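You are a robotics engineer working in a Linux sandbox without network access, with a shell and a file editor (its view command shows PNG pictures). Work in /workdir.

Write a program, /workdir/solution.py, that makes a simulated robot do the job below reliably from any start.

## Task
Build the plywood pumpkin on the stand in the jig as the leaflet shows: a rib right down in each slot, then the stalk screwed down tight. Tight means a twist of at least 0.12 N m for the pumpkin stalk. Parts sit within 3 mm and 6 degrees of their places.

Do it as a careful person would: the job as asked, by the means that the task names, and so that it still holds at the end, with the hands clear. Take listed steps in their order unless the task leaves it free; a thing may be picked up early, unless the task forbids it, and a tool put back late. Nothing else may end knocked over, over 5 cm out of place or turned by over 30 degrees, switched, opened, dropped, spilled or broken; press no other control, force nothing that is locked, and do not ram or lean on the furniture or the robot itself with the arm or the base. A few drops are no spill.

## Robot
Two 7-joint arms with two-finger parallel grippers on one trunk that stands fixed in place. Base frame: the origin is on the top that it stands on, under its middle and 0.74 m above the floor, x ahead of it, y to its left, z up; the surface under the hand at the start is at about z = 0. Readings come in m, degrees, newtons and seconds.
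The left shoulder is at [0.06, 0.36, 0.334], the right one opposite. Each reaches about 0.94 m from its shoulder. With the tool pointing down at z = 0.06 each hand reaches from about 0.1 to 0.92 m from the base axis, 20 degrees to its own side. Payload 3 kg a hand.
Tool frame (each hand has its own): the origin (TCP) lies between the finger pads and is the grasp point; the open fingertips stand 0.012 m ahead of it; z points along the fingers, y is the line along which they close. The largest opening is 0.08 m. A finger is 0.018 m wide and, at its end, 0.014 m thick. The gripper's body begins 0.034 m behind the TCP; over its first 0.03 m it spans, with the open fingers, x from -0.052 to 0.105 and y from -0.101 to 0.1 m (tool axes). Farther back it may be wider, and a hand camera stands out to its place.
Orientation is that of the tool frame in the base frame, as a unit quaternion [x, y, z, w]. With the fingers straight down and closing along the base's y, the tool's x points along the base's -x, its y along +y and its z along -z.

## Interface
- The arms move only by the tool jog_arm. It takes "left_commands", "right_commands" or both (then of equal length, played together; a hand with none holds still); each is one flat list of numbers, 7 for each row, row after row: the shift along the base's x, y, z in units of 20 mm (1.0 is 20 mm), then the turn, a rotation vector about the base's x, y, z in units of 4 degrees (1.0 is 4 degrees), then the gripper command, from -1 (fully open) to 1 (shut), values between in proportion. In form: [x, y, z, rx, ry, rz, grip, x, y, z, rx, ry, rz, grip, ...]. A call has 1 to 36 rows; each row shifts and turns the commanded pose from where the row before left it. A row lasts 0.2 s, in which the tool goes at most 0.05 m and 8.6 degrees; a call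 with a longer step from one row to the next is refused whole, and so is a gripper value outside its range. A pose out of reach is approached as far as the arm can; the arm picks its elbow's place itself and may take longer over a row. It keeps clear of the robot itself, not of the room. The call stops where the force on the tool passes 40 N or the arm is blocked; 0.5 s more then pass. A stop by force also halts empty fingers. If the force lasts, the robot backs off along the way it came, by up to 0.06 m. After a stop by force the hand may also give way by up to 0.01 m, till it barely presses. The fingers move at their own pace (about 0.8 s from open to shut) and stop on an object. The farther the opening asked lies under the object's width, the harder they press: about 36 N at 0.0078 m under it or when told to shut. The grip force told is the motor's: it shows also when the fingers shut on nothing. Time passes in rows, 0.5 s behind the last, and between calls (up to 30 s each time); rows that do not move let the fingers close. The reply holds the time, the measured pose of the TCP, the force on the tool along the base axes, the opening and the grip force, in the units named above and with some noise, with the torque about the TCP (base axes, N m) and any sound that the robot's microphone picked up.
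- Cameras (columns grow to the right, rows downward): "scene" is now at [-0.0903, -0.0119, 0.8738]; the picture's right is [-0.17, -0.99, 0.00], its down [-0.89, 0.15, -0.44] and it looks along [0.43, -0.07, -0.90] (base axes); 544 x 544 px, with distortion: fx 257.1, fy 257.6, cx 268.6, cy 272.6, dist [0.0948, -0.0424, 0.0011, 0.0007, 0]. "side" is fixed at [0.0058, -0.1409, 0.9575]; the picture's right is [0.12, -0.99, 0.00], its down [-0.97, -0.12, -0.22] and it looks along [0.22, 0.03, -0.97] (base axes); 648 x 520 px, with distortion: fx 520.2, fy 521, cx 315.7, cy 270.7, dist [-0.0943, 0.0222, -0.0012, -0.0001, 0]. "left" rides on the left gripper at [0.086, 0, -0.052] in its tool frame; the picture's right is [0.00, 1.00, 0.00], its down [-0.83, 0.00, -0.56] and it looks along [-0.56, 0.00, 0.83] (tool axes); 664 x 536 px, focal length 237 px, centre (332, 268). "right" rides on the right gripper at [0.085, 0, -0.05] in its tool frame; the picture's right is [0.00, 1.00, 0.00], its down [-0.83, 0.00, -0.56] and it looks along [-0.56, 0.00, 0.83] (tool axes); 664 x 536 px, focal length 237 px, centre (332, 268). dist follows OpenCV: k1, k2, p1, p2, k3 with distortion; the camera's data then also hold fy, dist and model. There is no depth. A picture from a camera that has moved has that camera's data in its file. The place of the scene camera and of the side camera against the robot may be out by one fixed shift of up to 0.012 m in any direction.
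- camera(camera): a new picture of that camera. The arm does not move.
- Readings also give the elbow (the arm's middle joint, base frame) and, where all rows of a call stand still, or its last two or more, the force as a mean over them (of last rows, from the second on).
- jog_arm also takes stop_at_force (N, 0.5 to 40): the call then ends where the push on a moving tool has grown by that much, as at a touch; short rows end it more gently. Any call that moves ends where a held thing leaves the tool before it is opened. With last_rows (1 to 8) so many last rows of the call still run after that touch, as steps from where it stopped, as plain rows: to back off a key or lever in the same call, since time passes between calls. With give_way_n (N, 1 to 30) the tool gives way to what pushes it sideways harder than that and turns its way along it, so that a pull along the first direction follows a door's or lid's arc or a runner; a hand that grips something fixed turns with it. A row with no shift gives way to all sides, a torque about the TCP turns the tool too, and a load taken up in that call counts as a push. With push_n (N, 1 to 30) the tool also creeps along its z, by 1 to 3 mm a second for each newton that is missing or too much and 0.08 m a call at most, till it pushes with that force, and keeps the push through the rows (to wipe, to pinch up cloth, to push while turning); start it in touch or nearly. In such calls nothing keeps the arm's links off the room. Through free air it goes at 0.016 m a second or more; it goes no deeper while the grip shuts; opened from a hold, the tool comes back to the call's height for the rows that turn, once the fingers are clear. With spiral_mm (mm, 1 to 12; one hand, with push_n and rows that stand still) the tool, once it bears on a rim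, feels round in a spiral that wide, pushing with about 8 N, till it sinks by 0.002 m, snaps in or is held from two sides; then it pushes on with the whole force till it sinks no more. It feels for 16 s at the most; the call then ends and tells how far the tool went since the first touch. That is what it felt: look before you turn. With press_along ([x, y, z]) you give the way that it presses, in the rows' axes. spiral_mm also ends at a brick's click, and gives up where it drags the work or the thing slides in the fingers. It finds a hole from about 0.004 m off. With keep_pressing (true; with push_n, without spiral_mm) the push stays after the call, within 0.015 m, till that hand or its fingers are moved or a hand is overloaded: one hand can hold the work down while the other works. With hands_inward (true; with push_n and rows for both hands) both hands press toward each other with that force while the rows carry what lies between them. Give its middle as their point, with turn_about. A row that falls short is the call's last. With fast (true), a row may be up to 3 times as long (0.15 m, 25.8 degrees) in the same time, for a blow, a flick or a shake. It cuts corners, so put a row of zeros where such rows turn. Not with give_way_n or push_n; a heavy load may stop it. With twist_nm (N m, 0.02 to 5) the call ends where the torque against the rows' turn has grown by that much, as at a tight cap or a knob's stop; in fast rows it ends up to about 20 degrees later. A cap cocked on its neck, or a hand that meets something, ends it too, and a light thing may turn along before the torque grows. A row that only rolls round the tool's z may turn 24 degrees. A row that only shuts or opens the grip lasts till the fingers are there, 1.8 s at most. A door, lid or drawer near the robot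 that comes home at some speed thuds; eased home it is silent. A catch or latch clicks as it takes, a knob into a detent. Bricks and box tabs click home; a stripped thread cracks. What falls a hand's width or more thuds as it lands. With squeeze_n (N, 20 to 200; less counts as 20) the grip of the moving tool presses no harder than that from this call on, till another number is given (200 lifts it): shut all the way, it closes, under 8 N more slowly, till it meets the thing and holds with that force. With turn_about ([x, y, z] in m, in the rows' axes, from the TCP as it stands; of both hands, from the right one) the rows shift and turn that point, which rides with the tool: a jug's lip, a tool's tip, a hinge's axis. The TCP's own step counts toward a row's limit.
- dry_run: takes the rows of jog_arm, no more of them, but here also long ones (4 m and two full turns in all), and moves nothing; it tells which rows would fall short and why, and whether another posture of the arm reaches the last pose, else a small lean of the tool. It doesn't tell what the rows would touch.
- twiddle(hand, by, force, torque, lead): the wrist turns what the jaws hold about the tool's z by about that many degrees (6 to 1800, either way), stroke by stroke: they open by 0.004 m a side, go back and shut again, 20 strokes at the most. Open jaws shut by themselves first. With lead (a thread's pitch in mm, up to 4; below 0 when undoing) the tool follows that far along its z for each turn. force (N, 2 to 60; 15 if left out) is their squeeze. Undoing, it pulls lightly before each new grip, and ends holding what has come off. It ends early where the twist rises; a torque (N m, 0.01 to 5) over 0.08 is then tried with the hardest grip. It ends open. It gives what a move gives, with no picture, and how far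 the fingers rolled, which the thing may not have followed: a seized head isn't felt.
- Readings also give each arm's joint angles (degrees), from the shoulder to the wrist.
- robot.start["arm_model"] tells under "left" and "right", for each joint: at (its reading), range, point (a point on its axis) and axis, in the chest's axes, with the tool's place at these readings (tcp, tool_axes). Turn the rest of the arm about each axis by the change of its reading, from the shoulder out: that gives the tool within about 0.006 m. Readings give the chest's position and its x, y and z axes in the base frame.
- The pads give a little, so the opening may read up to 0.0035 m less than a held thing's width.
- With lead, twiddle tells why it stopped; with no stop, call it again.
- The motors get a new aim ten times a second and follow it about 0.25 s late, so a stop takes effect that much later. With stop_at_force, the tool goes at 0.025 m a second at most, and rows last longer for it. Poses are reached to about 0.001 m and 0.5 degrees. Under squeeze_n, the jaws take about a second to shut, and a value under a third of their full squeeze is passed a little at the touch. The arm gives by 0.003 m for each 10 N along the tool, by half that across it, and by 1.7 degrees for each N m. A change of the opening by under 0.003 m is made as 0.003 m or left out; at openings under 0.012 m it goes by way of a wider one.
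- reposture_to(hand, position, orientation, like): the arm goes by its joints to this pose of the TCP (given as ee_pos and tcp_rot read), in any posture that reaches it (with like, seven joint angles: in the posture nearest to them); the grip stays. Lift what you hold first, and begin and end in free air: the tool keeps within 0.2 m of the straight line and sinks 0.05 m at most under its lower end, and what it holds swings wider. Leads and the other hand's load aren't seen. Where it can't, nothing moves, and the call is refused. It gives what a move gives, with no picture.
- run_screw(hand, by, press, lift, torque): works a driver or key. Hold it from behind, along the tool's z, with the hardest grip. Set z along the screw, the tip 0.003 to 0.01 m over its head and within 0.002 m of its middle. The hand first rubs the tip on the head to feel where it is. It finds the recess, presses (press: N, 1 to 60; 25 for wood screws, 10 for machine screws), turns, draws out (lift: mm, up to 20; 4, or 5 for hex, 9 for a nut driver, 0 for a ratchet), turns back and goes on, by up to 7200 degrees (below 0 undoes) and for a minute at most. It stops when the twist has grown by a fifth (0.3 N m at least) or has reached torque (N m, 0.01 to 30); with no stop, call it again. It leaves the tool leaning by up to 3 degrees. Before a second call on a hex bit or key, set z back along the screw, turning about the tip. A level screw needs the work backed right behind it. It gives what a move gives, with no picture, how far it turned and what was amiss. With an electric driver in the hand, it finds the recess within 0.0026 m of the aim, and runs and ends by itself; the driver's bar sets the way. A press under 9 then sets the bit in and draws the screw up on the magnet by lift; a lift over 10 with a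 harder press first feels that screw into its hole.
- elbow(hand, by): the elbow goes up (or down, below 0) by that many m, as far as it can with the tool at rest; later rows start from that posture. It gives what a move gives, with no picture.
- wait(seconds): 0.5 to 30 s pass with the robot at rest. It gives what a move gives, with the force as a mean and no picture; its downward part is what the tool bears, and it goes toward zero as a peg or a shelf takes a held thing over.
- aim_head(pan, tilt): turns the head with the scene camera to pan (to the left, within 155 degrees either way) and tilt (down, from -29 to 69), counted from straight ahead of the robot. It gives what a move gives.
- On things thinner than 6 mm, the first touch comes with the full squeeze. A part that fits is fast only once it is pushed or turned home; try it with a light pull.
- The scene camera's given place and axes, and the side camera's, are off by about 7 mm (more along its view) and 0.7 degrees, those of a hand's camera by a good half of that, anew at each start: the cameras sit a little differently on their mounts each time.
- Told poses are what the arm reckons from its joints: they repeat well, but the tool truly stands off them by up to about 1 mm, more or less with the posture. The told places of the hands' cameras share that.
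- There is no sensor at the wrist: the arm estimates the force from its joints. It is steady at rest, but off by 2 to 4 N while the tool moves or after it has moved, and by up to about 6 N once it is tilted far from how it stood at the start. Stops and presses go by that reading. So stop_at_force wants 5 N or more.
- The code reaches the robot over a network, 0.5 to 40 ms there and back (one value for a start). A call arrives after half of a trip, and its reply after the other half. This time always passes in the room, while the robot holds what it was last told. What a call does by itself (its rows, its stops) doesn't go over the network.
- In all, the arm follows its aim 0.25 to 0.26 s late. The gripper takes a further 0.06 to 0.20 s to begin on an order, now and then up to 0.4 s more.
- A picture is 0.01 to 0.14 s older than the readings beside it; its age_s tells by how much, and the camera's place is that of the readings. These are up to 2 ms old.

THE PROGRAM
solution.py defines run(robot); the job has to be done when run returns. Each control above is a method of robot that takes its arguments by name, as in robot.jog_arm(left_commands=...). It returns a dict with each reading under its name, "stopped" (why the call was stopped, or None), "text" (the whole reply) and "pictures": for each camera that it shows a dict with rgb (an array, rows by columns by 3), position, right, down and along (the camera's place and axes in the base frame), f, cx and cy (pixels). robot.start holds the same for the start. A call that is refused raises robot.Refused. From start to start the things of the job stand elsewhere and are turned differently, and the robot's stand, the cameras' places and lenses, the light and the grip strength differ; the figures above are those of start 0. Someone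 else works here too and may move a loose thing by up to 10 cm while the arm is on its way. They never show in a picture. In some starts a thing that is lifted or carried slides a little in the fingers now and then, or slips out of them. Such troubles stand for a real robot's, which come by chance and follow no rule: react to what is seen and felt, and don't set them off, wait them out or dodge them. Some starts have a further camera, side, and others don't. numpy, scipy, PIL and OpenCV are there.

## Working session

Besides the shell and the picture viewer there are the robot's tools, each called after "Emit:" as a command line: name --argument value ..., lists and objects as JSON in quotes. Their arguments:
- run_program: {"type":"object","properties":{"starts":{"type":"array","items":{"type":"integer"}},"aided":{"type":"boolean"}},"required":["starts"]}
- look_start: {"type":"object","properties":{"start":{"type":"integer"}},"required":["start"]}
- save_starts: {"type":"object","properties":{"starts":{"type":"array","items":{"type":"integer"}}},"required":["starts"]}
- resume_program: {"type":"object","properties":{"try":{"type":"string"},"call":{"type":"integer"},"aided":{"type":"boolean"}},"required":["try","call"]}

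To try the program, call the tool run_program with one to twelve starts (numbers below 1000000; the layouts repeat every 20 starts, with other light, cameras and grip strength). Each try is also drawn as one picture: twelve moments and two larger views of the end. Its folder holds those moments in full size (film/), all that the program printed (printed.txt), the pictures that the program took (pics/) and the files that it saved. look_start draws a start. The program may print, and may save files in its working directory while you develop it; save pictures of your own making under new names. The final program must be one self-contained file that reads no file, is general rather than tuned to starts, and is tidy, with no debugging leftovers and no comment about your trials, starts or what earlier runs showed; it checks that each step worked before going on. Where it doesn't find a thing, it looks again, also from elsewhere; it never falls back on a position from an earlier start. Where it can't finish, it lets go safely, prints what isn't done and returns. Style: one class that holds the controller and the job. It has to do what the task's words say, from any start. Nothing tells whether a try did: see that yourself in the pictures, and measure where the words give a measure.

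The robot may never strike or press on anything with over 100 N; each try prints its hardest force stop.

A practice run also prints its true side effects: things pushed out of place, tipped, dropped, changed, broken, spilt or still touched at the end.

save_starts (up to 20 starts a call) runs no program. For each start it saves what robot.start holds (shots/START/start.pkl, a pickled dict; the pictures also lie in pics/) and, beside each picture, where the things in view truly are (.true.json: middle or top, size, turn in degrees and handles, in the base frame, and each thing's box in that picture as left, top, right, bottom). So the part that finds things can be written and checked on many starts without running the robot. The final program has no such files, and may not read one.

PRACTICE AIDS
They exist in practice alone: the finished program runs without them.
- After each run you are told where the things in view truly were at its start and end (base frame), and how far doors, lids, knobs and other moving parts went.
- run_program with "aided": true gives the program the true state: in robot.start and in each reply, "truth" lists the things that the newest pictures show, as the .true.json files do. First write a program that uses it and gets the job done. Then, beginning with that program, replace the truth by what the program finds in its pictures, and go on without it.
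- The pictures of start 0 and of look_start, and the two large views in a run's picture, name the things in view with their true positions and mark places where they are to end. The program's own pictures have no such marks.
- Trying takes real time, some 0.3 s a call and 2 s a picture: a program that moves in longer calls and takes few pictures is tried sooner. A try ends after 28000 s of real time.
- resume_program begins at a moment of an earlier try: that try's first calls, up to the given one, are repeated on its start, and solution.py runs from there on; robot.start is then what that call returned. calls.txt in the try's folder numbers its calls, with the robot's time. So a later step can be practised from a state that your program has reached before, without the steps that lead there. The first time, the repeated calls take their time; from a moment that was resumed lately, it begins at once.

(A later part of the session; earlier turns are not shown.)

```bash
cd /workdir && cat vis.py
```

```text
"""Builds the plywood pumpkin: six ribs into the stand, then the stalk screwed down tight."""
from functools import cache
from itertools import product
from types import SimpleNamespace as Record

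import cv2
import numpy as np
from scipy.linalg import block_diag
from scipy.spatial import cKDTree
from scipy.spatial.transform import Rotation

MM = 0.001
DEG = np.pi / 180
UP = np.array([0.0, 0.0, 1.0])


# ---------------------------------------------------------------- poses (4 x 4 matrices)

def pose_of(position=(0, 0, 0), rotation=np.eye(3)):
    pose = np.eye(4)
    pose[:3, :3] = rotation
    pose[:3, 3] = position
    return pose


def poses_of(positions, rotation_vectors):
    poses = np.tile(np.eye(4), (len(positions), 1, 1))
    poses[:, :3, :3], poses[:, :3, 3] = Rotation.from_rotvec(rotation_vectors).as_matrix(), positions
    return poses


def turn(axis, degrees):
    return Rotation.from_rotvec(np.asarray(axis, float) * degrees * DEG).as_matrix()


def spin(degrees):
    return pose_of(rotation=turn(UP, degrees))


def shifted(pose, by):
    return pose_of(pose[:3, 3] + by, pose[:3, :3])


def inverse(pose):
    return pose_of(-pose[:3, 3] @ pose[:3, :3], pose[:3, :3].T)


def apply(pose, points):
    return np.asarray(points) @ pose[:3, :3].T + pose[:3, 3]


def apply_each(poses, points):
    return points @ poses[:, :3, :3].transpose(0, 2, 1) + poses[:, None, :3, 3]


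def nudged(pose, step):
    """The pose after a shift and a turn (six numbers) in its own axes."""
    return pose @ pose_of(step[:3], Rotation.from_rotvec(step[3:]).as_matrix())


def offset(start, end):
    """The six numbers that nudge start onto end."""
    change = inverse(start) @ end
    return np.r_[change[:3, 3], Rotation.from_matrix(change[:3, :3]).as_rotvec()]


def heading(vector):
    return np.arctan2(vector[1], vector[0]) / DEG


def wrap(degrees, period=360):
    return (degrees + period / 2) % period - period / 2


def belief(shift_mm, turn_degrees, pivot=(0, 0, 0)):
    """The inverse covariance of a pose whose pivot may shift, and which may turn, by so much in its own axes."""
    lever = np.eye(6)
    lever[:3, 3:] = np.cross(np.eye(3), np.asarray(pivot, float)).T
    lever /= np.r_[np.broadcast_to(shift_mm, 3) * MM, np.broadcast_to(turn_degrees, 3) * DEG][:, None]
    return lever.T @ lever


# ---------------------------------------------------------------- shapes (outlines in mm)

def prism(rings, low, high, edges=('top', 'bottom', 'sides'), frame=np.eye(4), pitch=2.0):
    """An outline (anticlockwise, holes clockwise) drawn out along z, with samples of the named edges.

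    A sample holds a point, the edge's direction and the normals of the two faces that meet there.
    """
    rings = [np.asarray(ring, float) for ring in rings]
    corner, size, cell = rings[0].min(0) - 4, np.ptp(rings[0], axis=0) + 8, 0.25
    filled = np.zeros(np.ceil(size[::-1] / cell).astype(int) + 1, np.uint8)
    cv2.fillPoly(filled, [np.round((ring - corner) / cell * 16).astype(np.int32) for ring in rings], 1, shift=4)
    depth = cv2.distanceTransform(filled, cv2.DIST_L2, 5) - cv2.distanceTransform(1 - filled, cv2.DIST_L2, 5)
    samples = []
    for ring in rings:
        for before, start, end in zip(np.roll(ring, 1, 0), ring, np.roll(ring, -1, 0)):
            length = np.linalg.norm(end - start)
            along = np.r_[(end - start) / length, 0]
            arriving = np.r_[(start - before) / np.linalg.norm(start - before), 0]
            side = np.cross(along, UP)
            count = max(1, round(length / pitch))
            for part in (np.arange(count) + 0.5) / count:
                point = start + part * (end - start)
                samples += [([*point, z], along, side, face) for name, z, face
                            in (('top', high, UP), ('bottom', low, -UP)) if name in edges]
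            count = max(3, round((high - low) / pitch)) if 'sides' in edges else 0
            for part in (np.arange(count) + 1) / (count + 1):
                samples.append(([*start, low + part * (high - low)], UP, np.cross(arriving, UP), side))
    samples = np.array(samples).reshape(-1, 4, 3) @ frame[:3, :3].T
    samples[:, 0] = samples[:, 0] * MM + frame[:3, 3]
    corners = np.array([apply(frame, np.c_[rings[0], np.full(len(rings[0]), z)] * MM) for z in (low, high)])
    return Record(samples=samples, corners=corners, to_local=inverse(frame), depth=depth * cell * MM, cell=cell * MM,
                  low=np.r_[corner, low] * MM, high=np.r_[corner + size, high] * MM)


def circle(radius, count=36, phase=0.0):
    angles = (np.arange(count) * 360 / count + phase) * DEG
    return radius * np.c_[np.cos(angles), np.sin(angles)]


def box(x0, x1, y0, y1):
    return np.array([[x0, y0], [x1, y0], [x1, y1], [x0, y1]], float)


def turned(outline, degrees):
    return np.asarray(outline) @ turn(UP, degrees)[:2, :2].T


def depth_inside(solid, points):
    """How deep points, given in the solid's axes, lie inside its outline."""
    cells = np.rint((points[..., :2] - solid.low[:2]) / solid.cell).astype(int)
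    rows, columns = solid.depth.shape
    return solid.depth[cells[..., 1].clip(0, rows - 1), cells[..., 0].clip(0, columns - 1)]


def hidden_by(solid, pose, points, eye, slack=0.35 * MM):
    """Which of the points the solid hides from the eye."""
    to_local = solid.to_local @ inverse(pose)
    start = apply(to_local, points)
    ray = apply(to_local, eye) - start
    ray[np.abs(ray) < 1e-9] = 1e-9
    a, b = (solid.low + [0, 0, slack] - start) / ray, (solid.high - [0, 0, slack] - start) / ray
    enter, leave = np.minimum(a, b).max(1).clip(0), np.maximum(a, b).min(1).clip(None, 1)
    hidden = leave > enter
    parts = enter[hidden, None] + (leave - enter)[hidden, None] * np.linspace(0, 1, 24)
    way = start[hidden, None] + parts[..., None] * ray[hidden, None]
    hidden[hidden] = (depth_inside(solid, way) > slack).any(1)
    return hidden


SLOT_HEADINGS = np.arange(30, 360, 60)
BASE_TOP, HUB_TOP, STUD_TOP = 21.3, 117.7, 127.0


def stand_shape():
    """The square base with its slots, the post, the notched hub and the stud."""
    slots = [turned(box(33.8, 55.2, -4.25, 4.25)[::-1], angle) for angle in SLOT_HEADINGS]
    arc = np.linspace(9.1, 50.9, 6) * DEG
    sector = np.r_[[[11.6, -4.25], [11.6, 4.25]], 26.9 * np.c_[np.cos(arc), np.sin(arc)]]
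    return [prism([box(-65.9, 65.9, -65.9, 65.9)] + slots, 0, BASE_TOP, ['top']),
            prism([circle(7.5)], BASE_TOP, 103.8, []),
            prism([np.vstack([turned(sector, angle) for angle in SLOT_HEADINGS])], 103.8, HUB_TOP),
            prism([circle(3.05, 16)], HUB_TOP, STUD_TOP - 1, ['sides'])]


# A rib's axes are those of its slot: x outward from the stand's middle, z up from the table.
RIB_OUTLINE = np.array([
    [12.3, 105.3], [14.2, 104.1], [42.2, 103.0], [46.6, 101.9], [51.0, 99.2], [55.1, 94.4], [58.2, 88.2],
    [60.2, 80.6], [61.0, 71.7], [60.1, 62.1], [57.5, 53.4], [53.9, 47.2], [49.2, 42.8], [44.2, 40.7],
    [38.4, 40.1], [27.8, 37.2], [27.8, 22.0], [34.5, 22.0], [34.5, 10.8], [35.5, 9.6], [53.5, 9.6],
    [54.5, 10.8], [54.5, 22.0], [61.8, 22.0], [66.4, 23.8], [69.8, 26.3], [71.5, 29.1], [77.1, 35.6],
    [81.1, 42.9], [84.3, 51.6], [86.3, 61.6], [87.2, 72.9], [86.5, 84.3], [84.7, 93.2], [82.3, 101.0],
    [78.8, 108.2], [74.6, 114.3], [69.6, 119.1], [63.8, 122.5], [57.9, 124.0], [51.9, 124.5], [46.1, 124.0],
    [41.5, 123.4], [30.6, 117.2], [12.3, 117.1]])
RIB_PLANE = pose_of(rotation=turn([1, 0, 0], 90))
RIB = [prism([RIB_OUTLINE], -3.97, 3.97, frame=RIB_PLANE)]
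SLIM_RIB = prism([RIB_OUTLINE], -3.7, 3.7, [], RIB_PLANE)  # for drawing, which adds half a pixel all round
SLOTTED_RIB = RIB + [prism([box(15, 80, -25, 25)], 0, 20.5, [])]
TENON, RIB_MIDDLE, TONGUE = np.array([[44.5, 0, 15], [60, 0, 72], [18, 0, 110]]) * MM
STAND = stand_shape()
STALK = [prism([circle(25.05)], 0, 2.8, ['top', 'bottom']),
         prism([circle(15.0, 6, 3.5)], 7.9, 8.9, ['bottom']),
         prism([circle(12.0, 6)], 2.8, 14.0, []),
         prism([circle(12.0, 6)], 14.0, 38.3, ['sides']),
         prism([circle(11.55, 6, -3.5)], 38.3, 41.7, ['top'])]


def finger(side, opening):
    """The room that one finger takes, in the tool's axes."""
    outline = np.array([[-1, 15], [-1, -14], [10, -45], [44, -45], [19, -3], [17, 15]], float)
    outline = (outline + [opening / MM / 2, 0]) * [side, 1]
    return prism([outline], -12, 12, (), pose_of(rotation=np.array([[0, 0, 1], [1, 0, 0], [0, 1, 0.0]])))


# ---------------------------------------------------------------- pictures

def white_of(picture):
    """The log colour of the gripper's grey body, which fills the lowest rows of a hand camera's picture."""
    return np.log(np.median(picture['rgb'][-14:, 100:-100], (0, 1)) + 8.0)


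def ramp(values, low, high):
    return ((values - low) / (high - low)).clip(0, 1).astype(np.float32)


def place_of(picture):
    axes = np.stack([picture['right'], picture['down'], picture['along']], 1)
    return pose_of(picture['position'], Rotation.from_matrix(axes).as_matrix())


def make_view(picture, arm, told, tool, opening):
    """A hand camera's picture, cut off above the gripper's body, with maps of the colours that matter."""
    rgb = cv2.GaussianBlur(np.asarray(picture['rgb'][:445], np.float32), (0, 0), 0.6)
    red, green, blue = np.moveaxis(np.log(cv2.GaussianBlur(rgb, (0, 0), 0.6) + 8) - arm.white, 2, 0)
    orange = ramp(red - green, 0.38, 0.52)
    view = Record(rgb=rgb, arm=arm, told=told, error=np.zeros(6), f=picture['f'],
                  centre=np.array([picture['cx'], picture['cy']], float), tool=tool,
                  hand=Record(shape=[finger(1, opening), finger(-1, opening)], pose=tool),
                  light=green.astype(np.float32), orange=orange, wood=ramp(red - green, 0.0, 0.08) * (1 - orange),
                  olive=ramp(green - blue, 0.2, 0.3) * ramp(green - red, -0.03, 0.03),
                  table=ramp(2 * green - red - blue, 0.1, 0.18) * ramp(green - red, 0, 0.06)
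                  * ramp(green - blue, 0.32, 0.24))
    view.clear = 1 - outline_of(view, camera_of(view), [view.hand])
    view.clear[[0, -1]] = view.clear[:, [0, -1]] = 0
    return view


def camera_of(view):
    return nudged(nudged(view.told, view.arm.mount), view.error)


def draw_solid(mask, corners):
    """Fills in a solid, given the pixels of the corners of its two faces."""
    low, high = np.rint(corners.clip(-2000, 2000) * 8).astype(np.int32)
    cv2.fillPoly(mask, [low], 1, shift=3)
    for face in np.stack([low, high, np.roll(high, 1, 0), np.roll(low, 1, 0)], 1):
        cv2.fillConvexPoly(mask, face, 1, shift=3)
    return cv2.fillPoly(mask, [high], 1, shift=3)


def outline_of(view, camera, things):
    """A map that is 1 where the things stand in the picture."""
    covered = np.zeros(view.rgb.shape[:2], np.uint8)
    for thing in things:
        for solid in thing.shape:
            corners = apply(thing.pose, solid.corners)
            if ((corners - camera[:3, 3]) @ camera[:3, 2]).min() > 0.005:
                draw_solid(covered, project(view, camera, corners))
    return covered.astype(np.float32)


def project(view, camera, points):
    local = (points - camera[:3, 3]) @ camera[:3, :3]
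    return local[..., :2] / local[..., 2:].clip(1e-3) * view.f + view.centre


def in_picture(view, pixels, margin=4):
    rows, columns = view.rgb.shape[:2]
    return ((pixels > margin) & (pixels < [columns - 1 - margin, rows - 1 - margin])).all(-1)


def read(image, pixels):
    """The image's values at pixels (an array of any shape, columns and rows last)."""
    flat = np.asarray(pixels, np.float32).reshape(-1, 2)
    padded = np.resize(flat, (len(flat) // 512 + 1, 512, 2))
    values = cv2.remap(image, padded, None, cv2.INTER_LINEAR, borderMode=cv2.BORDER_REPLICATE)
    return values.reshape(-1, *image.shape[2:])[:len(flat)].reshape(*pixels.shape[:-1], *image.shape[2:])


def visible(points, eye, things):
    seen = np.ones(len(points), bool)
    for thing in things:
        for solid in thing.shape:
            seen[seen] = ~hidden_by(solid, thing.pose, points[seen], eye)
    return seen


def visible_edges(view, camera, thing, others):
    """The thing's edge samples that the view shows, and which of them lie on its silhouette."""
    samples = np.concatenate([solid.samples for solid in thing.shape])
    sight = apply(inverse(thing.pose), camera[:3, 3]) - samples[:, 0]
    sight /= np.linalg.norm(sight, axis=1, keepdims=True)
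    first, second = (samples[:, 2] * sight).sum(1), (samples[:, 3] * sight).sum(1)
    sharp = (samples[:, 2] * samples[:, 3]).sum(1) < 0.87
    silhouette = (first > 0) != (second > 0)
    convex = (np.cross(samples[:, 2], samples[:, 3]) * samples[:, 1]).sum(1) > 0
    convex |= np.abs((samples[:, 2] * samples[:, 3]).sum(1)) < 1e-6
    keep = (silhouette & convex) | (sharp & (first > 0.2) & (second > 0.2))
    keep &= np.abs((samples[:, 1] * sight).sum(1)) < 0.97
    keep &= in_picture(view, project(view, camera, apply(thing.pose, samples[:, 0])))
    keep[keep] = visible(apply(thing.pose, samples[keep, 0]), camera[:3, 3], [thing, view.hand] + others)
    return samples[keep], silhouette[keep]


def find_edges(view, camera, thing, others, reach):
    """For each visible edge sample, the likeliest edge in the picture across it, within reach pixels."""
    samples, silhouette = visible_edges(view, camera, thing, others)
    if not len(samples):
        return None
    pixels, ahead, beside = (project(view, camera, apply(thing.pose, samples[:, 0] + step * 1e-4))
                             for step in (0, samples[:, 1], samples[:, 2] + samples[:, 3]))
    along = ahead - pixels
    spacing = np.linalg.norm(along, axis=1) * 20
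    along /= np.linalg.norm(along, axis=1, keepdims=True)
    across = along[:, ::-1] * [1, -1]
    across *= np.where((across * (beside - pixels)).sum(1) < 0, -1, 1)[:, None]
    steps = np.arange(-reach - 1.5, reach + 1.6, 0.5)
    line = pixels[:, None] + steps[:, None] * across[:, None]
    profile = sum(read(view.rgb, line + shift * along[:, None]) for shift in (-1, 0, 1)) / 3
    change = profile[:, 2:] - profile[:, :-2]
    level = profile.mean((1, 2))[:, None] + 20
    strength = np.linalg.norm(change + 1.5 * (change - change.mean(2, keepdims=True)), axis=2) / level
    steps = steps[2:-2]
    before, middle, after = strength[:, :-2], strength[:, 1:-1], strength[:, 2:]
    merit = np.minimum(middle, 0.15 + 0.3 * middle) * np.exp(-0.5 * (steps / (0.7 * reach)) ** 2)
    best = np.where((middle >= before) & (middle > after), merit, 0).argmax(1)
    before, middle, after = (values[np.arange(len(best)), best] for values in (before, middle, after))
    found = (middle >= before) & (middle > after) & (middle > 0.05)
    distance = steps[best] + 0.25 * (before - after) / np.minimum(before - 2 * middle + after, -1e-9) * found
    share = np.minimum(spacing / 2, 1) * np.where(silhouette, 1, 0.5)
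    return Record(points=samples[:, 0], across=across, pixels=pixels + distance[:, None] * across, share=share,
< truncated lines 323-450 >
..., beyond[near][:, 2]))
    return gaps.min(-1)


# ---------------------------------------------------------------- finding the parts

def colour_at(views, colour, points):
    """How well the views that show the points agree that they have that colour (a map for each view)."""
    total = count = 0
    for view, image in zip(views, colour):
        pixels = project(view, camera_of(view), points)
        shown = read(view.clear, pixels)
        total, count = total + shown * read(image, pixels), count + shown
    return total / np.maximum(count, min(len(views), 2))


def peaks(score, count, radius):
    """The indices of the highest local maxima, at least radius cells apart."""
    score = score.copy()
    for _ in range(count):
        index = np.unravel_index(score.argmax(), score.shape)
        yield index
        cv2.circle(score, (int(index[1]), int(index[0])), radius, float(score.min()), -1)


def best_turn(scores):
    """Of (angle, map) pairs, the best value in each cell and the angle that gave it."""
    best = angles = None
    for angle, score in scores:
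        if best is None:
            best, angles = score, np.full(score.shape, float(angle))
        angles[score > best] = angle
        best = np.maximum(best, score)
    return best, angles


def correlate(image, points, weights):
    """The weighted sum of the image at the points (m), laid out round each of its cells."""
    cells = np.rint(np.asarray(points) / CELL).astype(int)
    half = np.abs(cells).max()
    kernel = np.zeros((2 * half + 1,) * 2, np.float32)
    np.add.at(kernel, tuple((cells + half).T), weights)
    return cv2.filter2D(image, -1, kernel, borderType=cv2.BORDER_CONSTANT)


def find_stand(view, middle, half):
    """The empty stand in one view: a wooden square with six dark slots. None if it is not there."""
    grid = table_grid(middle, half, BASE_TOP * MM)
    light, wood = (colour_at([view], [image], grid) for image in (view.light, view.wood + view.orange))
    dark = cv2.morphologyEx(light, cv2.MORPH_BLACKHAT, np.ones((9, 9), np.uint8)).clip(0, 0.8) / 0.8 * wood
    dark, wood = cv2.GaussianBlur(dark, (0, 0), 0.7), cv2.GaussianBlur(wood, (0, 0), 1.5)
    slots = np.vstack([turned([[r, 0] for r in range(37, 54, 2)], angle) for angle in SLOT_HEADINGS]) * MM
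    corners = box(-1, 1, -1, 1) * MM

    def score(angle):
        total = correlate(dark, turned(slots, angle), 1) - correlate(dark, turned(slots, angle + 30), 1)
        square = correlate(wood, turned(corners * 58, angle), 1) - correlate(wood, turned(corners * 78, angle), 1)
        return total / len(slots) + square / 8

    best, angles = best_turn((angle, score(angle)) for angle in range(-90, 90, 3))
    stands = []
    for index, angle in product(peaks(best, 3, 10), (0, 60, -60)):
        pose = pose_of(grid[index] * [1, 1, 0], turn(UP, angles[index] + angle))
        stands.append(make_thing(STAND, pose, 6, [0.5, 0.5, 4]))
        fit([view], stands[-1:], reaches=(4, 3, 2, 2))
    stand = max(stands, key=lambda thing: thing.match)
    return stand if stand.match > 0.55 and stand.seen > 60 else None


def inner_points(solid, pitch, margin):
    """Points spread over the middle plane of a solid."""
    low, high = solid.low, solid.high
    grid = np.stack(np.meshgrid(*(np.arange(low[i], high[i], pitch) for i in (0, 1)), (low[2] + high[2]) / 2), -1)
    return apply(inverse(solid.to_local), grid[depth_inside(solid, grid) > margin])


RIB_POINTS = inner_points(RIB[0], 6 * MM, 2 * MM)


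def colour_share(views, thing, points, colour, others=()):
    """The share of a thing's points that have its colour, wherever nothing else stands before them."""
    points, values = apply(thing.pose, points), [np.zeros(3)]
    for view in views:
        camera = camera_of(view)
        pixels = project(view, camera, points)
        shown = in_picture(view, pixels) & visible(points, camera[:3, 3], [view.hand, *others])
        values.append(read(getattr(view, colour), pixels[shown]))
    return float(np.concatenate(values).mean())


def find_standing_ribs(views, middle, half, others):
    """The ribs that stand upright in slots."""
    heights = RIB_POINTS[:, 2].round(4)
    layers = [(colour_at(views, [view.orange for view in views], table_grid(middle, half, height)),
               RIB_POINTS[heights == height, :2] - [0.06, 0]) for height in np.unique(heights[heights > 0.025])[::2]]
    count = sum(len(points) for _, points in layers)

    def score(angle):
        return sum(correlate(image, turned(np.r_[points, points + [0, 0.012], points - [0, 0.012]], angle),
                             np.repeat([1, -0.3, -0.3], len(points))) for image, points in layers) / count

    best, angles = best_turn((angle, score(angle)) for angle in range(0, 360, 6))
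    grid, ribs = table_grid(middle, half, 0), []
    for index in peaks(best, 10, 18):
        pose = pose_of(grid[index], turn(UP, angles[index])) @ pose_of([-0.06, 0, 0])
        ribs.append(make_thing(SLOTTED_RIB, pose, [5, 5, 0.5], [1, 1, 5], TENON))
        fit(views, ribs[-1:], others, reaches=(6, 4, 3))
    ribs = [rib for rib in ribs if colour_share(views, rib, RIB_POINTS[heights > 0.025], 'orange', others) > 0.8]
    fit(views, ribs, others, reaches=(3, 2))
    return [rib for rib in ribs if rib.match > 0.55]


def overlap(view, camera, solid, pose, evidence):
    """The sum of the evidence over the pixels that a solid would cover."""
    corners = project(view, camera, apply(pose, solid.corners))
    x0, y0 = np.maximum(corners.min((0, 1)), 0).astype(int)
    x1, y1 = np.maximum(corners.max((0, 1)) + 2, 0).astype(int)
    patch = evidence[y0:y1, x0:x1]
    return patch[draw_solid(np.zeros(patch.shape, np.uint8), corners - [x0, y0]) > 0].sum() if patch.size else 0.0


def climb(score, poses, pivot, shift_mm, turn_degrees, rounds=10, count=100, keep=16):
    """A random search that starts from the poses and narrows in; gives the best few, the very best first."""
    random, pivot, poses = np.random.default_rng(0), pose_of(pivot), np.array(poses)
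    spread = np.r_[np.broadcast_to(shift_mm, 3) * MM, np.broadcast_to(turn_degrees, 3) * DEG]
    values = np.array(score(poses))
    for width, kept in zip(np.geomspace(1, 0.2, rounds), np.geomspace(keep, keep / 8 + 1, rounds)):
        best = np.argsort(-values)[:round(kept)]
        poses, values = poses[best], values[best]
        for _ in range(max(1, count // len(poses))):
            steps = random.normal(size=(len(poses), 6)) * spread * width
            tried = poses @ pivot @ poses_of(steps[:, :3], steps[:, 3:]) @ inverse(pivot)
            reached = np.array(score(tried))
            poses[reached > values], values = tried[reached > values], np.maximum(values, reached)
    return list(poses[np.argsort(-values)])


def rib_evidence(view, others):
    """Above zero where a rib shows that is not among the others, below zero where none can be."""
    ribs = [other for other in others if other.shape[0] is RIB[0]]
    known = cv2.dilate(outline_of(view, camera_of(view), ribs), np.ones((5, 5), np.uint8))
    return ((2 * view.orange - 1) * view.clear + (view.orange + view.wood) * (1 - view.clear)) * (1 - known)


def ends_met(rib):
    """The share of the short edges across a rib's thickness that are where they should be."""
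    misses = np.concatenate([[9]] + [np.where(e.found, np.abs(e.miss), 9)[e.crosswise] for e in rib.edges])
    return (misses < 1.2).mean()


def find_held_rib(view, expected, others):
    """A rib that has slid in the fingers, which keep it in its plane."""
    camera, evidence = camera_of(view), rib_evidence(view, others)
    pivot = apply(inverse(expected), view.tool[:3, 3])
    starts = [expected @ pose_of(pivot + [x * MM, 0, z * MM], turn([0, 1, 0], angle)) @ pose_of(-pivot)
              for x in range(-24, 25, 8) for z in range(-24, 9, 8) for angle in range(-42, 43, 6)]
    poses = climb(lambda tried: [overlap(view, camera, SLIM_RIB, pose, evidence) for pose in tried], starts, pivot,
                  [4, 0, 4], [0, 4, 0], rounds=12, count=200)
    nearer = camera[:3, 3] - apply(expected, TONGUE)
    nearer -= expected[:3, 1] * (nearer @ expected[:3, 1])
    poses = [expected] + [shifted(pose, nearer * part) for pose in poses for part in (-0.06, 0, 0.06)]
    ribs = [make_thing(RIB, pose, [4, 0.7, 4], [0.7, 4, 0.7], pivot) for pose in poses]
    for rib in ribs:
        fit([view], [rib], others, reaches=(5, 4, 3, 2, 2))
    return max(ribs, key=lambda rib: rib.match ** 2 * (2 + ends_met(rib))
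               * overlap(view, camera, SLIM_RIB, rib.pose, evidence))


def stray_orange(view, others):
    """Above zero where orange shows that no known rib explains, below zero where no rib can be."""
    camera = camera_of(view)
    ribs = outline_of(view, camera, [other for other in others if other.shape[0] is RIB[0]])
    orange = view.orange * (1 - cv2.dilate(ribs, np.ones((5, 5), np.uint8)))
    return (orange - (1 - view.orange) * (1 - 0.8 * outline_of(view, camera, others))) * view.clear


def orange_spots(views, middle, half, others, heights):
    """The middles of the biggest lumps of stray orange in what was free space."""
    maps = [cv2.dilate(stray_orange(view, others), np.ones((3, 3), np.uint8)) for view in views]
    grid = table_grid(middle, half, 0, 0.005)
    points = grid + np.arange(0.005, 0.16, 0.01)[:, None, None, None] * UP
    values = np.array([read(image, project(view, camera_of(view), points)) for view, image in zip(views, maps)])
    lump = ((values > 0.5).sum(0) >= 2) & (values.min(0) > -0.5) & (points[..., 2] > height_at(heights, grid) - 0.01)
    lump[lump] = clearance(points[lump][:, None], others) > 0
    weights = ((values > 0.5).sum(0) ** 3 * lump).astype(np.float32)
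    density = cv2.GaussianBlur(weights.sum(0), (0, 0), 5)
    for index in peaks(density, 3, 22):
        near = weights * (np.linalg.norm(grid - grid[index], axis=2) < 0.085)
        if (near > 0).sum() > 20:
            yield (points * near[..., None]).sum((0, 1, 2)) / near.sum()


def rib_score(views, others):
    """A function that tells for many poses of a rib at once how much stray orange each would explain."""
    maps = [(view, camera_of(view), cv2.GaussianBlur(stray_orange(view, others), (0, 0), 1.5)) for view in views]

    def score(poses):
        points, total = apply_each(poses, RIB_POINTS), 0
        for view, camera, image in maps:
            sight = points.mean(1) - camera[:3, 3]
            distance = np.linalg.norm(sight, axis=1)
            facing = np.abs((sight * poses[:, :3, 1]).sum(1) / distance).clip(0, 1)
            total += read(image, project(view, camera, points)).mean(1) * (facing + 0.3 * np.sqrt(1 - facing ** 2))
        return total + points[..., 2].min(1).clip(None, 0) / 0.01

    return score


RIB_CENTRE = RIB_POINTS.mean(0)
RIB_TURNS = np.array([pose_of(rotation=turn(UP, a) @ turn([1, 0, 0], b) @ turn([0, 1, 0], c)) @ pose_of(-RIB_CENTRE)
                      for b in range(-90, 91, 15) for c in range(0, 360, 15)
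                      for a in np.linspace(0, 360, int(24 * np.cos(b * DEG)) + 1, endpoint=False)])


def fit_rib(views, poses, others, shift_mm, turn_degrees):
    """The best fit of a rib from any of the poses. None if the views do not bear it out."""
    ribs = [make_thing(RIB, pose, shift_mm, turn_degrees, RIB_CENTRE) for pose in poses]
    for rib in ribs:
        fit(views, [rib], others, reaches=(5, 4, 3, 2, 2))
        rib.orange = colour_share(views, rib, RIB_POINTS, 'orange', others)
    rib = max(ribs, key=lambda thing: thing.match * thing.orange)
    return rib if rib.match > 0.5 and rib.orange > 0.7 else None


def find_loose_rib(views, middle, others):
    """A rib that lies, leans or stands near the middle in any way at all."""
    score = rib_score(views, others)
    starts = np.concatenate([pose_of(middle * [1, 1, part]) @ RIB_TURNS for part in (0.4, 0.8, 1.2)])
    poses = []
    for pose in climb(score, starts, RIB_CENTRE, 6, 9, rounds=12, count=4000, keep=400):
        if all(np.abs(apply(pose, RIB_POINTS) - apply(other, RIB_POINTS)).max() > 0.012 for other in poses):
            poses.append(pose)
    return fit_rib(views, poses[:4], others, 5, 6)


def ring(radius, height, count):
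    return np.c_[circle(radius, count), np.full(count, height)] * MM


DISC_POINTS = ring(21, 4, 16)
PEG_POINTS = np.vstack([ring(7, height, 5) for height in (20, 27, 34, 40)])


def fit_stalk(views, pose, others, shift_mm, tilt_degrees, reaches=(5, 3, 2)):
    """Fits the stalk near a pose, trying every turn of its six-sided peg. None if it is not there."""
    tilt = [*np.broadcast_to(tilt_degrees, 2), 15]
    tries = [make_thing(STALK, pose, shift_mm, tilt) for _ in range(3)]
    for stalk, angle in zip(tries, (0, 20, -20)):
        stalk.pose = pose @ spin(angle)
        fit(views, [stalk], others, reaches)
    stalk = max(tries, key=lambda thing: thing.match)
    peg = Record(shape=STALK[1:], pose=stalk.pose)
    stalk.disc = colour_share(views, stalk, DISC_POINTS, 'olive', [peg, *others])
    stalk.peg = colour_share(views, stalk, PEG_POINTS, 'wood', [Record(shape=STALK[:1], pose=stalk.pose), *others])
    return stalk if stalk.match > 0.45 and stalk.disc > 0.4 and stalk.peg > 0.55 else None


def stalk_score(views):
    """A function that tells how well poses of the stalk cover the stalk's colours in the views."""
    maps = [(view, camera_of(view), (2 * view.olive - 1) * (1 - view.wood) * view.clear,
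             (view.wood - 0.7) * (1 - view.olive) * view.clear) for view in views]
    return lambda poses: [sum(overlap(view, camera, STALK[0], pose, disc) + overlap(view, camera, STALK[3], pose, peg)
                              for view, camera, disc, peg in maps) for pose in poses]


LYING_STALK = pose_of([0, 0, 23.6 * MM], turn([0, 1, 0], 109))


def find_stalk(views, middle, half, others):
    """The stalk, standing or lying. None if the views do not show it."""
    score, grid = stalk_score(views), table_grid(middle, half, 0)
    olive = np.maximum(*(colour_at(views, [view.olive for view in views], grid + height * UP)
                         for height in (0.003, 0.024)))
    olive = cv2.GaussianBlur(olive, (0, 0), 7)
    for index in peaks(olive, 4, 25):
        if olive[index] < 0.04:
            break
        place = pose_of(grid[index])
        standing = climb(score, [place], [0, 0, 0], [7, 7, 0], 0, rounds=6, count=16)[0]
        stalk = fit_stalk(views, standing, others, [4, 4, 0.5], 0.3)
        if stalk is None or stalk.match < 0.6:
            starts = [place @ spin(angle) @ rest for angle in range(0, 360, 20)
                      for rest in (LYING_STALK, pose_of([0, 0, 0.02], turn([0, 1, 0], 30)))]
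            tilted = fit_stalk(views, climb(score, starts, [0, 0, 0], 6, [12, 12, 0])[0], others, 4, 8)
            stalk = max([stalk, tilted], key=lambda thing: thing.match if thing else 0)
        if stalk:
            return stalk
    return None
```

```bash
cd /workdir && cat kin.py hold.py
```

```text
# ---------------------------------------------------------------- the arms

SWIVELS = np.array([0, 20, 40, 65, -25, -55])


def make_arm(start, name):
    """What is known of an arm: its joints, how its camera sits, and what its fingers were last told."""
    model, chest = start['arm_model'][name], np.array(start['chest position'])
    points = np.array(model['point']) + chest
    return Record(name=name, side=np.sign(points[0, 1]), at=np.array(model['at']), limits=np.array(model['range']).T,
                  points=points, axes=np.array(model['axis']), shoulder=points[0],
                  tool=pose_of(model['tcp'] + chest, np.array(model['tool_axes']).T),
                  opening=0.08, held=None, rim=None, white=None, eye=None, mount=np.zeros(6), skew=np.zeros(3), sightings=[])


def arm_frames(arm, postures):
    """For each posture (seven angles): a point on each joint's axis, the axes, and the tool's pose."""
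    frames, points, axes = np.tile(np.eye(4), (len(postures), 1, 1)), [], []
    for point, axis, angles in zip(arm.points, arm.axes, (postures - arm.at).T):
        points.append(frames[:, :3, :3] @ point + frames[:, :3, 3])
        axes.append(frames[:, :3, :3] @ axis)
        step = np.tile(np.eye(4), (len(postures), 1, 1))
        step[:, :3, :3] = Rotation.from_rotvec(np.outer(angles * DEG, axis)).as_matrix()
        step[:, :3, 3] = point - step[:, :3, :3] @ point
        frames = frames @ step
    return np.stack(points, 1), np.stack(axes, 1), frames @ arm.tool


def solve_arm(arm, goals, swivels=SWIVELS):
    """Postures for the goals, one for each angle of the third joint, and how strained each is (inf: out of reach)."""
    shape, free = (len(goals), len(swivels)), [0, 1, 3, 4, 5, 6]
    goals = np.repeat(goals, len(swivels), 0)
    wrists = goals[:, :3, 3] - 0.21 * goals[:, :3, 2] - arm.shoulder
    postures = np.tile([0, 25, 0, 110, 0, 50, 0.0], (len(goals), 1))
    postures[:, 2] = np.tile(swivels, shape[0])
    postures[:, 0] = -arm.side * np.arctan2(wrists[:, 1], wrists[:, 0]) / DEG + 0.8 * postures[:, 2]
    for attempt in range(24):
        points, axes, tools = arm_frames(arm, postures)
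        turns = Rotation.from_matrix(goals[:, :3, :3] @ tools[:, :3, :3].transpose(0, 2, 1)).as_rotvec()
        if attempt == 0:
            postures[:, 6] += (turns * axes[:, 6]).sum(1) / DEG
            continue
        miss = np.c_[(goals - tools)[:, :3, 3], 0.3 * turns]
        slopes = np.concatenate([np.cross(axes, tools[:, None, :3, 3] - points), 0.3 * axes], 2)[:, free]
        step = np.linalg.solve(slopes @ slopes.transpose(0, 2, 1) + 2e-4 * np.eye(6), slopes @ miss[..., None])[..., 0]
        postures[:, free] += step / np.maximum(1, np.abs(step).max(1, keepdims=True) / 0.4) / DEG
    middle = arm.limits.mean(0)
    postures = wrap(postures - middle) + middle
    spare = np.minimum(postures - arm.limits[0] - [0, 0, 0, 18, 0, 0, 0], arm.limits[1] - postures)
    forearm = points[:, 3, None] + np.linspace(0, 1, 6)[:, None] * (points[:, 4] - points[:, 3])[:, None]
    from_trunk = np.linalg.norm(forearm[..., :2], axis=2).min(1)
    strain = (((1 - spare / 20).clip(0) ** 2).sum(1) * 4 + np.abs(postures[:, 2] - 10) / 40
              + (np.abs(postures[:, 4]) - 60).clip(0) / 30 + (0.21 - from_trunk).clip(0) / 0.02
              + (np.abs(points[:, 3, 1]) - 0.39).clip(0) / 0.02)
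    strain[(spare.min(1) < 2) | (np.linalg.norm(miss, axis=1) > 0.001) | (points[:, 3, 2] < 0.3)] = np.inf
    return postures.reshape(*shape, 7), strain.reshape(shape)


BALL = np.array([np.array(way) / np.linalg.norm(way) for way in product((-1, 0, 1), repeat=3) if any(way)])


def link_points(arm, postures):
    """For each posture, points on the wrist and on the near half of the forearm."""
    points = arm_frames(arm, postures)[0]
    middles = [points[:, 6]] + [points[:, 4] + part * (points[:, 3] - points[:, 4]) for part in (0, 0.25, 0.5)]
    return np.concatenate([middle[:, None] + 0.065 * BALL for middle in middles], 1)


# ---------------------------------------------------------------- the hand, and the ways it can hold the parts

def hand_pose(position, yaw, lean=0.0):
    """Fingers down, looking toward the heading yaw; a positive lean lifts the camera's side."""
    return pose_of(position, turn(UP, yaw) @ np.diag([-1.0, 1.0, -1.0]) @ turn([0, 1, 0], lean))


def lean_of(pose):
    return np.arccos(np.clip(-pose[..., 2, 2], -1, 1)) / DEG


def raised(pose, height):
    return shifted(pose, height * UP)


def backed(pose, distance):
    return pose @ pose_of([0, 0, -distance])


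def way(start, goal, step, step_degrees):
    """Poses in even steps from start to goal."""
    shift, angle = (goal - start)[:3, 3], Rotation.from_matrix(goal[:3, :3] @ start[:3, :3].T).as_rotvec()
    count = int(max(np.linalg.norm(shift) / step, np.linalg.norm(angle) / DEG / step_degrees)) + 1
    return [pose_of(start[:3, 3] + part * shift, Rotation.from_rotvec(part * angle).as_matrix() @ start[:3, :3])
            for part in np.arange(1, count + 1) / count]


def block(xs, ys, zs, pitch=9):
    """Points (m) on the faces of a block given in mm."""
    axes = [np.linspace(low, high, int((high - low) / pitch) + 2) for low, high in (xs, ys, zs)]
    points = np.stack(np.meshgrid(*axes), -1).reshape(-1, 3)
    return points[((points == points.min(0)) | (points == points.max(0))).any(1)] * MM


HAND_BODY = np.vstack([block((-56, 48), (-105, 105), (-110, -30)), block((48, 111), (-55, 55), (-100, -32)),
                       block((-52, 52), (-52, 52), (-270, -125), 18)])


@cache
def hand_points(opening):
    """Points on the hand and wrist, a few mm outside them but for the fingers' ends."""
    inner = opening / MM / 2
    one = np.vstack([block((-9, 9), (inner - 3, inner + 17), (4, 12), 6),
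                     block((-12, 12), (inner - 3, inner + 19), (-10, 2), 6),
                     block((-13, 13), (inner - 3, inner + 33), (-34, -16))])
    return np.vstack([HAND_BODY, one, one * [1, -1, 1]])


NARROW, WIDE = 0.024, 0.044
# Along the rib's band: x and z in mm, and the direction across the band in degrees.
SPINE = [(21, 110.6, 90), (44, 113, 90), (58, 110.5, 58), (68, 99, 32), (73, 85, 13), (74, 72, 0), (72, 57.5, -12),
         (66, 42.5, -30), (44.5, 25, 90)]


def face_hold(x, z, yaw, lean, cost):
    """The tool in the rib's axes, with a finger on each face."""
    return Record(pose=hand_pose([x * MM, 0, z * MM], yaw, lean), opening=NARROW, widths=(0.004, 0.012), cost=cost,
                  touch=0)


def edge_hold(x, z, across, face, flip, lean):
    """The tool in the rib's axes, coming from one face, with the fingertips on the two edges of the band."""
    closing = flip * np.array([np.cos(across * DEG), 0, np.sin(across * DEG)])
    inward = np.array([0, face, 0])
    rotation = np.stack([np.cross(closing, inward), closing, inward], 1) @ turn([0, 1, 0], lean)
    pad = np.array(list(product(range(-9, 10), [0], range(-5, 13)))) * MM @ rotation.T
    depth = pad @ inward
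    touching = pad[depth > depth.max() - 7 * MM].mean(0)
    position = np.array([x, 0, z]) * MM - touching + inward * (touching @ inward + 3 * MM - depth.max())
    return Record(pose=pose_of(position, rotation), opening=WIDE, widths=(0.009, 0.036),
                  cost=6 + abs(z - 72) / 15 + abs(lean) / 20, touch=0.003)


def stalk_hold(yaw, lean, height, back):
    return Record(pose=backed(hand_pose(height * MM * UP, yaw, lean), back * MM), opening=WIDE, widths=(0.018, 0.03),
                  cost=(lean != 0) * 10 + abs(lean) / 8 + abs(height - 28) / 6 + back / 4, touch=0)


# Holds from which a rib can go into its slot. The camera sees a rib best from the side of its tongue (yaw 0).
TOP_HOLDS = [face_hold(x, z, yaw, lean, abs(lean) / 8 + yaw / 30 + (z - 101) / 6)
             for (x, z), yaw, lean in product([(59, 101), (54, 108), (49, 114)], (0, 180), (0, -7, 7, -14, 14, -24, 24))]
OTHER_HOLDS = ([face_hold(x, z, yaw, lean, 6) for (x, z, _), yaw, lean in product(SPINE, (0, 180), range(0, 360, 15))]
               + [edge_hold(*place, face, flip, lean) for place, face, flip, lean
                  in product(SPINE, (1, -1), (1, -1), (0, 12, -12, 22, -22, 34, -34, 45, -45))])
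STALK_HOLDS = ([stalk_hold(yaw, 0, 28, 0) for yaw in range(0, 360, 15)]
               + [stalk_hold(yaw, lean, height, 0) for yaw, lean, height
                  in product(range(0, 360, 15), (12, -12, 22, -22, 32, -32), (30, 36))]
               + [stalk_hold(yaw, sign * lean, 25, back) for yaw, sign, lean, back
                  in product((0, 180), (1, -1), range(45, 115, 8), (0, 4))])

RIB_RIM = RIB[0].samples[::3, 0]
STALK_RIM = np.vstack([ring(25, 0, 18), ring(12, 42, 6)])
RACK = [prism([box(13, 82, -33, 33)], 0, 20.5, [])]
JIG = [prism([box(-85, 85, -50, 50)], 0, 12, []), prism([box(-50, 50, -85, 85)], 0, 12, [])]


def takers(pose, opening):
    """The top holds that the other hand has room for while one hand is at this pose in the rib's axes."""
    giver = cKDTree(apply(pose, hand_points(opening)))
    for hold in TOP_HOLDS:
        if giver.query(apply(hold.pose, hand_points(hold.opening)), distance_upper_bound=0.007)[0].min() > 0.007:
            yield hold


def meeting(left, right):
    """The turn of a rib that makes two tools, given in its axes, come down on it from the left and from the right."""
    up, leftward = (v / np.linalg.norm(v) for v in (-(left + right)[:3, 2], (right - left)[:3, 2]))
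    return np.stack([np.cross(leftward, up), leftward, up])


def flat_in_fingers(held):
    """A rib's pose in the tool's axes, once shutting fingers have squared it up; small leans are left as they are."""
    normal = held[:3, 1] * np.sign(held[1, 1])
    if abs(held[1, 1]) > np.cos(1.5 * DEG) and abs(inverse(held)[1, 3]) < 1 * MM:
        return held
    squared = pose_of(rotation=Rotation.align_vectors([[0, 1, 0]], [normal])[0].as_matrix()) @ held
    return shifted(squared, [0, -squared[1, 3], 0])
```

```bash
cd /workdir && sed -n 320,452p vis.py
```

```text
    distance = steps[best] + 0.25 * (before - after) / np.minimum(before - 2 * middle + after, -1e-9) * found
    share = np.minimum(spacing / 2, 1) * np.where(silhouette, 1, 0.5)
    return Record(points=samples[:, 0], across=across, pixels=pixels + distance[:, None] * across, share=share,
                  weight=found * share * np.minimum(middle / 0.25, 1), found=found, miss=-distance,
                  crosswise=silhouette & (np.abs(samples[:, 1, 1]) > 0.99))


def edge_equations(view, camera, thing, edges):
    """The edges' misses in pixels, and how they change with a nudge of the thing and of the camera."""
    local = apply(inverse(camera) @ thing.pose, edges.points)
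    miss = ((local[:, :2] / local[:, 2:] * view.f + view.centre - edges.pixels) * edges.across).sum(1)
    slope = np.c_[edges.across, -(edges.across * local[:, :2]).sum(1) / local[:, 2]] * view.f / local[:, 2:]
    own = slope @ (camera[:3, :3].T @ thing.pose[:3, :3])
    return miss, np.c_[own, np.cross(edges.points, own)], -np.c_[slope, np.cross(local, slope)]


def make_thing(shape, pose, shift_mm, turn_degrees, pivot=(0, 0, 0)):
    """A part that is expected at a pose, give or take a shift of its pivot and a turn about it."""
    return Record(shape=shape, pose=pose, expected=pose, belief=belief(shift_mm, turn_degrees, pivot),
                  match=0.0, seen=0.0, edges=[])


def fit(views, things, others=(), reaches=(4, 3, 2), calibrate=False):
    """Moves the things till their edges meet those in the pictures.

    Leaves in each thing's .match the share of its visible edges that were found where they should be.
    With calibrate, the camera's mount and each view's own small error are fitted too.
    """
    count = len(things)
    beliefs = [thing.belief for thing in things]
    beliefs += [belief(5, 0.5)] + [belief(0.25, 0.04)] * len(views) if calibrate else []
    found = []
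    for reach in reaches:
        found = [(v, t, find_edges(view, camera_of(view), thing,
                                   [other for other in [*things, *others] if other is not thing], reach))
                 for v, view in enumerate(views) for t, thing in enumerate(things)]
        found = [entry for entry in found if entry[2]]
        for scale in np.array([0.5, 0.3, 0.2, 0.2]) * reach:
            state = [offset(thing.expected, thing.pose) for thing in things]
            state += [views[0].arm.mount] + [view.error for view in views] if calibrate else []
            normal = block_diag(*beliefs)
            pull = normal @ np.concatenate(state)
            for v, t, edges in found:
                edges.miss, by_thing, by_camera = edge_equations(views[v], camera_of(views[v]), things[t], edges)
                weight = edges.weight / (1 + (edges.miss / scale) ** 2) ** 2 / (scale + 0.3) ** 2
                blocks = np.array([t, count, count + 1 + v] if calibrate else [t])
                index = (blocks[:, None] * 6 + np.arange(6)).ravel()
                slopes = np.c_[by_thing, by_camera, by_camera][:, :len(index)]
                normal[np.ix_(index, index)] += slopes.T @ (slopes * weight[:, None])
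                pull[index] += slopes.T @ (weight * edges.miss)
            step = -np.linalg.solve(normal, pull).reshape(-1, 6)
            for thing, change in zip(things, step):
                thing.pose = nudged(thing.pose, change)
            if calibrate:
                views[0].arm.mount = views[0].arm.mount + step[count]
                for view, change in zip(views, step[count + 1:]):
                    view.error = view.error + change
    for t, thing in enumerate(things):
        thing.edges = [edges for _, index, edges in found if index == t]
        thing.seen = sum(edges.share.sum() for edges in thing.edges)
        met = sum(edges.share[edges.found & (np.abs(edges.miss) < 0.8)].sum() for edges in thing.edges)
        thing.match = met / (thing.seen + 5)


# ---------------------------------------------------------------- free space

CELL = 2 * MM


def table_grid(middle, half, height, cell=CELL):
    xs, ys = (np.arange(m - half, m + half, cell) for m in middle[:2])
    return np.stack([*np.meshgrid(xs, ys, indexing='ij'), np.full((len(xs), len(ys)), height)], -1)


ROOM_CELL, UNSEEN = 0.01, 9.0
ROOM = table_grid([0.35, 0], 0.75, 0, ROOM_CELL)


def carve(heights, view):
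    """Lowers the map of how high things may stand, wherever the view shows bare table behind."""
    camera = camera_of(view)
    bare = cv2.erode(cv2.blur(view.table, (3, 3)) * view.clear, np.ones((3, 3), np.uint8))
    for level in np.r_[0:0.06:0.01, 0.06:0.27:0.015]:
        points = ROOM + level * UP
        free = (read(bare, project(view, camera, points)) > 0.6) & ((points - camera[:3, 3]) @ camera[:3, 2] > 0.02)
        heights[free] = np.minimum(heights[free], level)


def room_cells(points):
    return np.rint((points - ROOM[0, 0])[..., :2] / ROOM_CELL).astype(np.int32).clip(0, min(ROOM.shape[:2]) - 1)


def height_at(heights, points):
    cells = room_cells(points)
    return heights[cells[..., 0], cells[..., 1]]


def footprints(things):
    """A map of the room that is 1 under the things and just round them."""
    covered = np.zeros(ROOM.shape[:2], np.uint8)
    for thing in things:
        corners = np.vstack([apply(thing.pose, solid.corners.reshape(-1, 3)) for solid in thing.shape])
        cv2.fillConvexPoly(covered, cv2.convexHull(room_cells(corners)[:, ::-1].copy()), 1)
    return cv2.dilate(covered, np.ones((5, 5), np.uint8))


def fenced(heights, things, robot_parts):
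    """The map to plan by: no entries for what is known by its shape, a little margin, and walls round the table."""
    seen = (heights == 0).astype(np.uint8)
    heights = cv2.dilate(np.minimum(heights, 0.28) * (1 - footprints(things)), np.ones((3, 3), np.uint8))
    for position, radius in robot_parts:
        near = np.linalg.norm((ROOM - position)[..., :2], axis=2) < radius
        heights[near], seen[near] = 0, 1
    table = cv2.fillConvexPoly(np.zeros_like(seen), cv2.convexHull(cv2.findNonZero(seen)), 1)
    return np.where(table > 0, heights, UNSEEN)


def clearance(points, things, enough=0.02):
    """How far each set of points stays from the things, if less than enough."""
    gaps = np.full(points.shape[:-1], enough)
    low, high = points.reshape(-1, 3).min(0, initial=9), points.reshape(-1, 3).max(0, initial=-9)
    for thing in things:
        for solid in thing.shape:
            corners = apply(thing.pose, solid.corners)
            if (corners.min((0, 1)) > high + enough).any() or (corners.max((0, 1)) < low - enough).any():
                continue
            local = apply(solid.to_local @ inverse(thing.pose), points)
            beyond = np.maximum(solid.low - local, local - solid.high)
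            near = beyond.max(-1) < enough
            across = np.linalg.norm(beyond[near][:, :2].clip(0), axis=1) - depth_inside(solid, local[near])
            gaps[near] = np.minimum(gaps[near], np.maximum(across, beyond[near][:, 2]))
    return gaps.min(-1)
```

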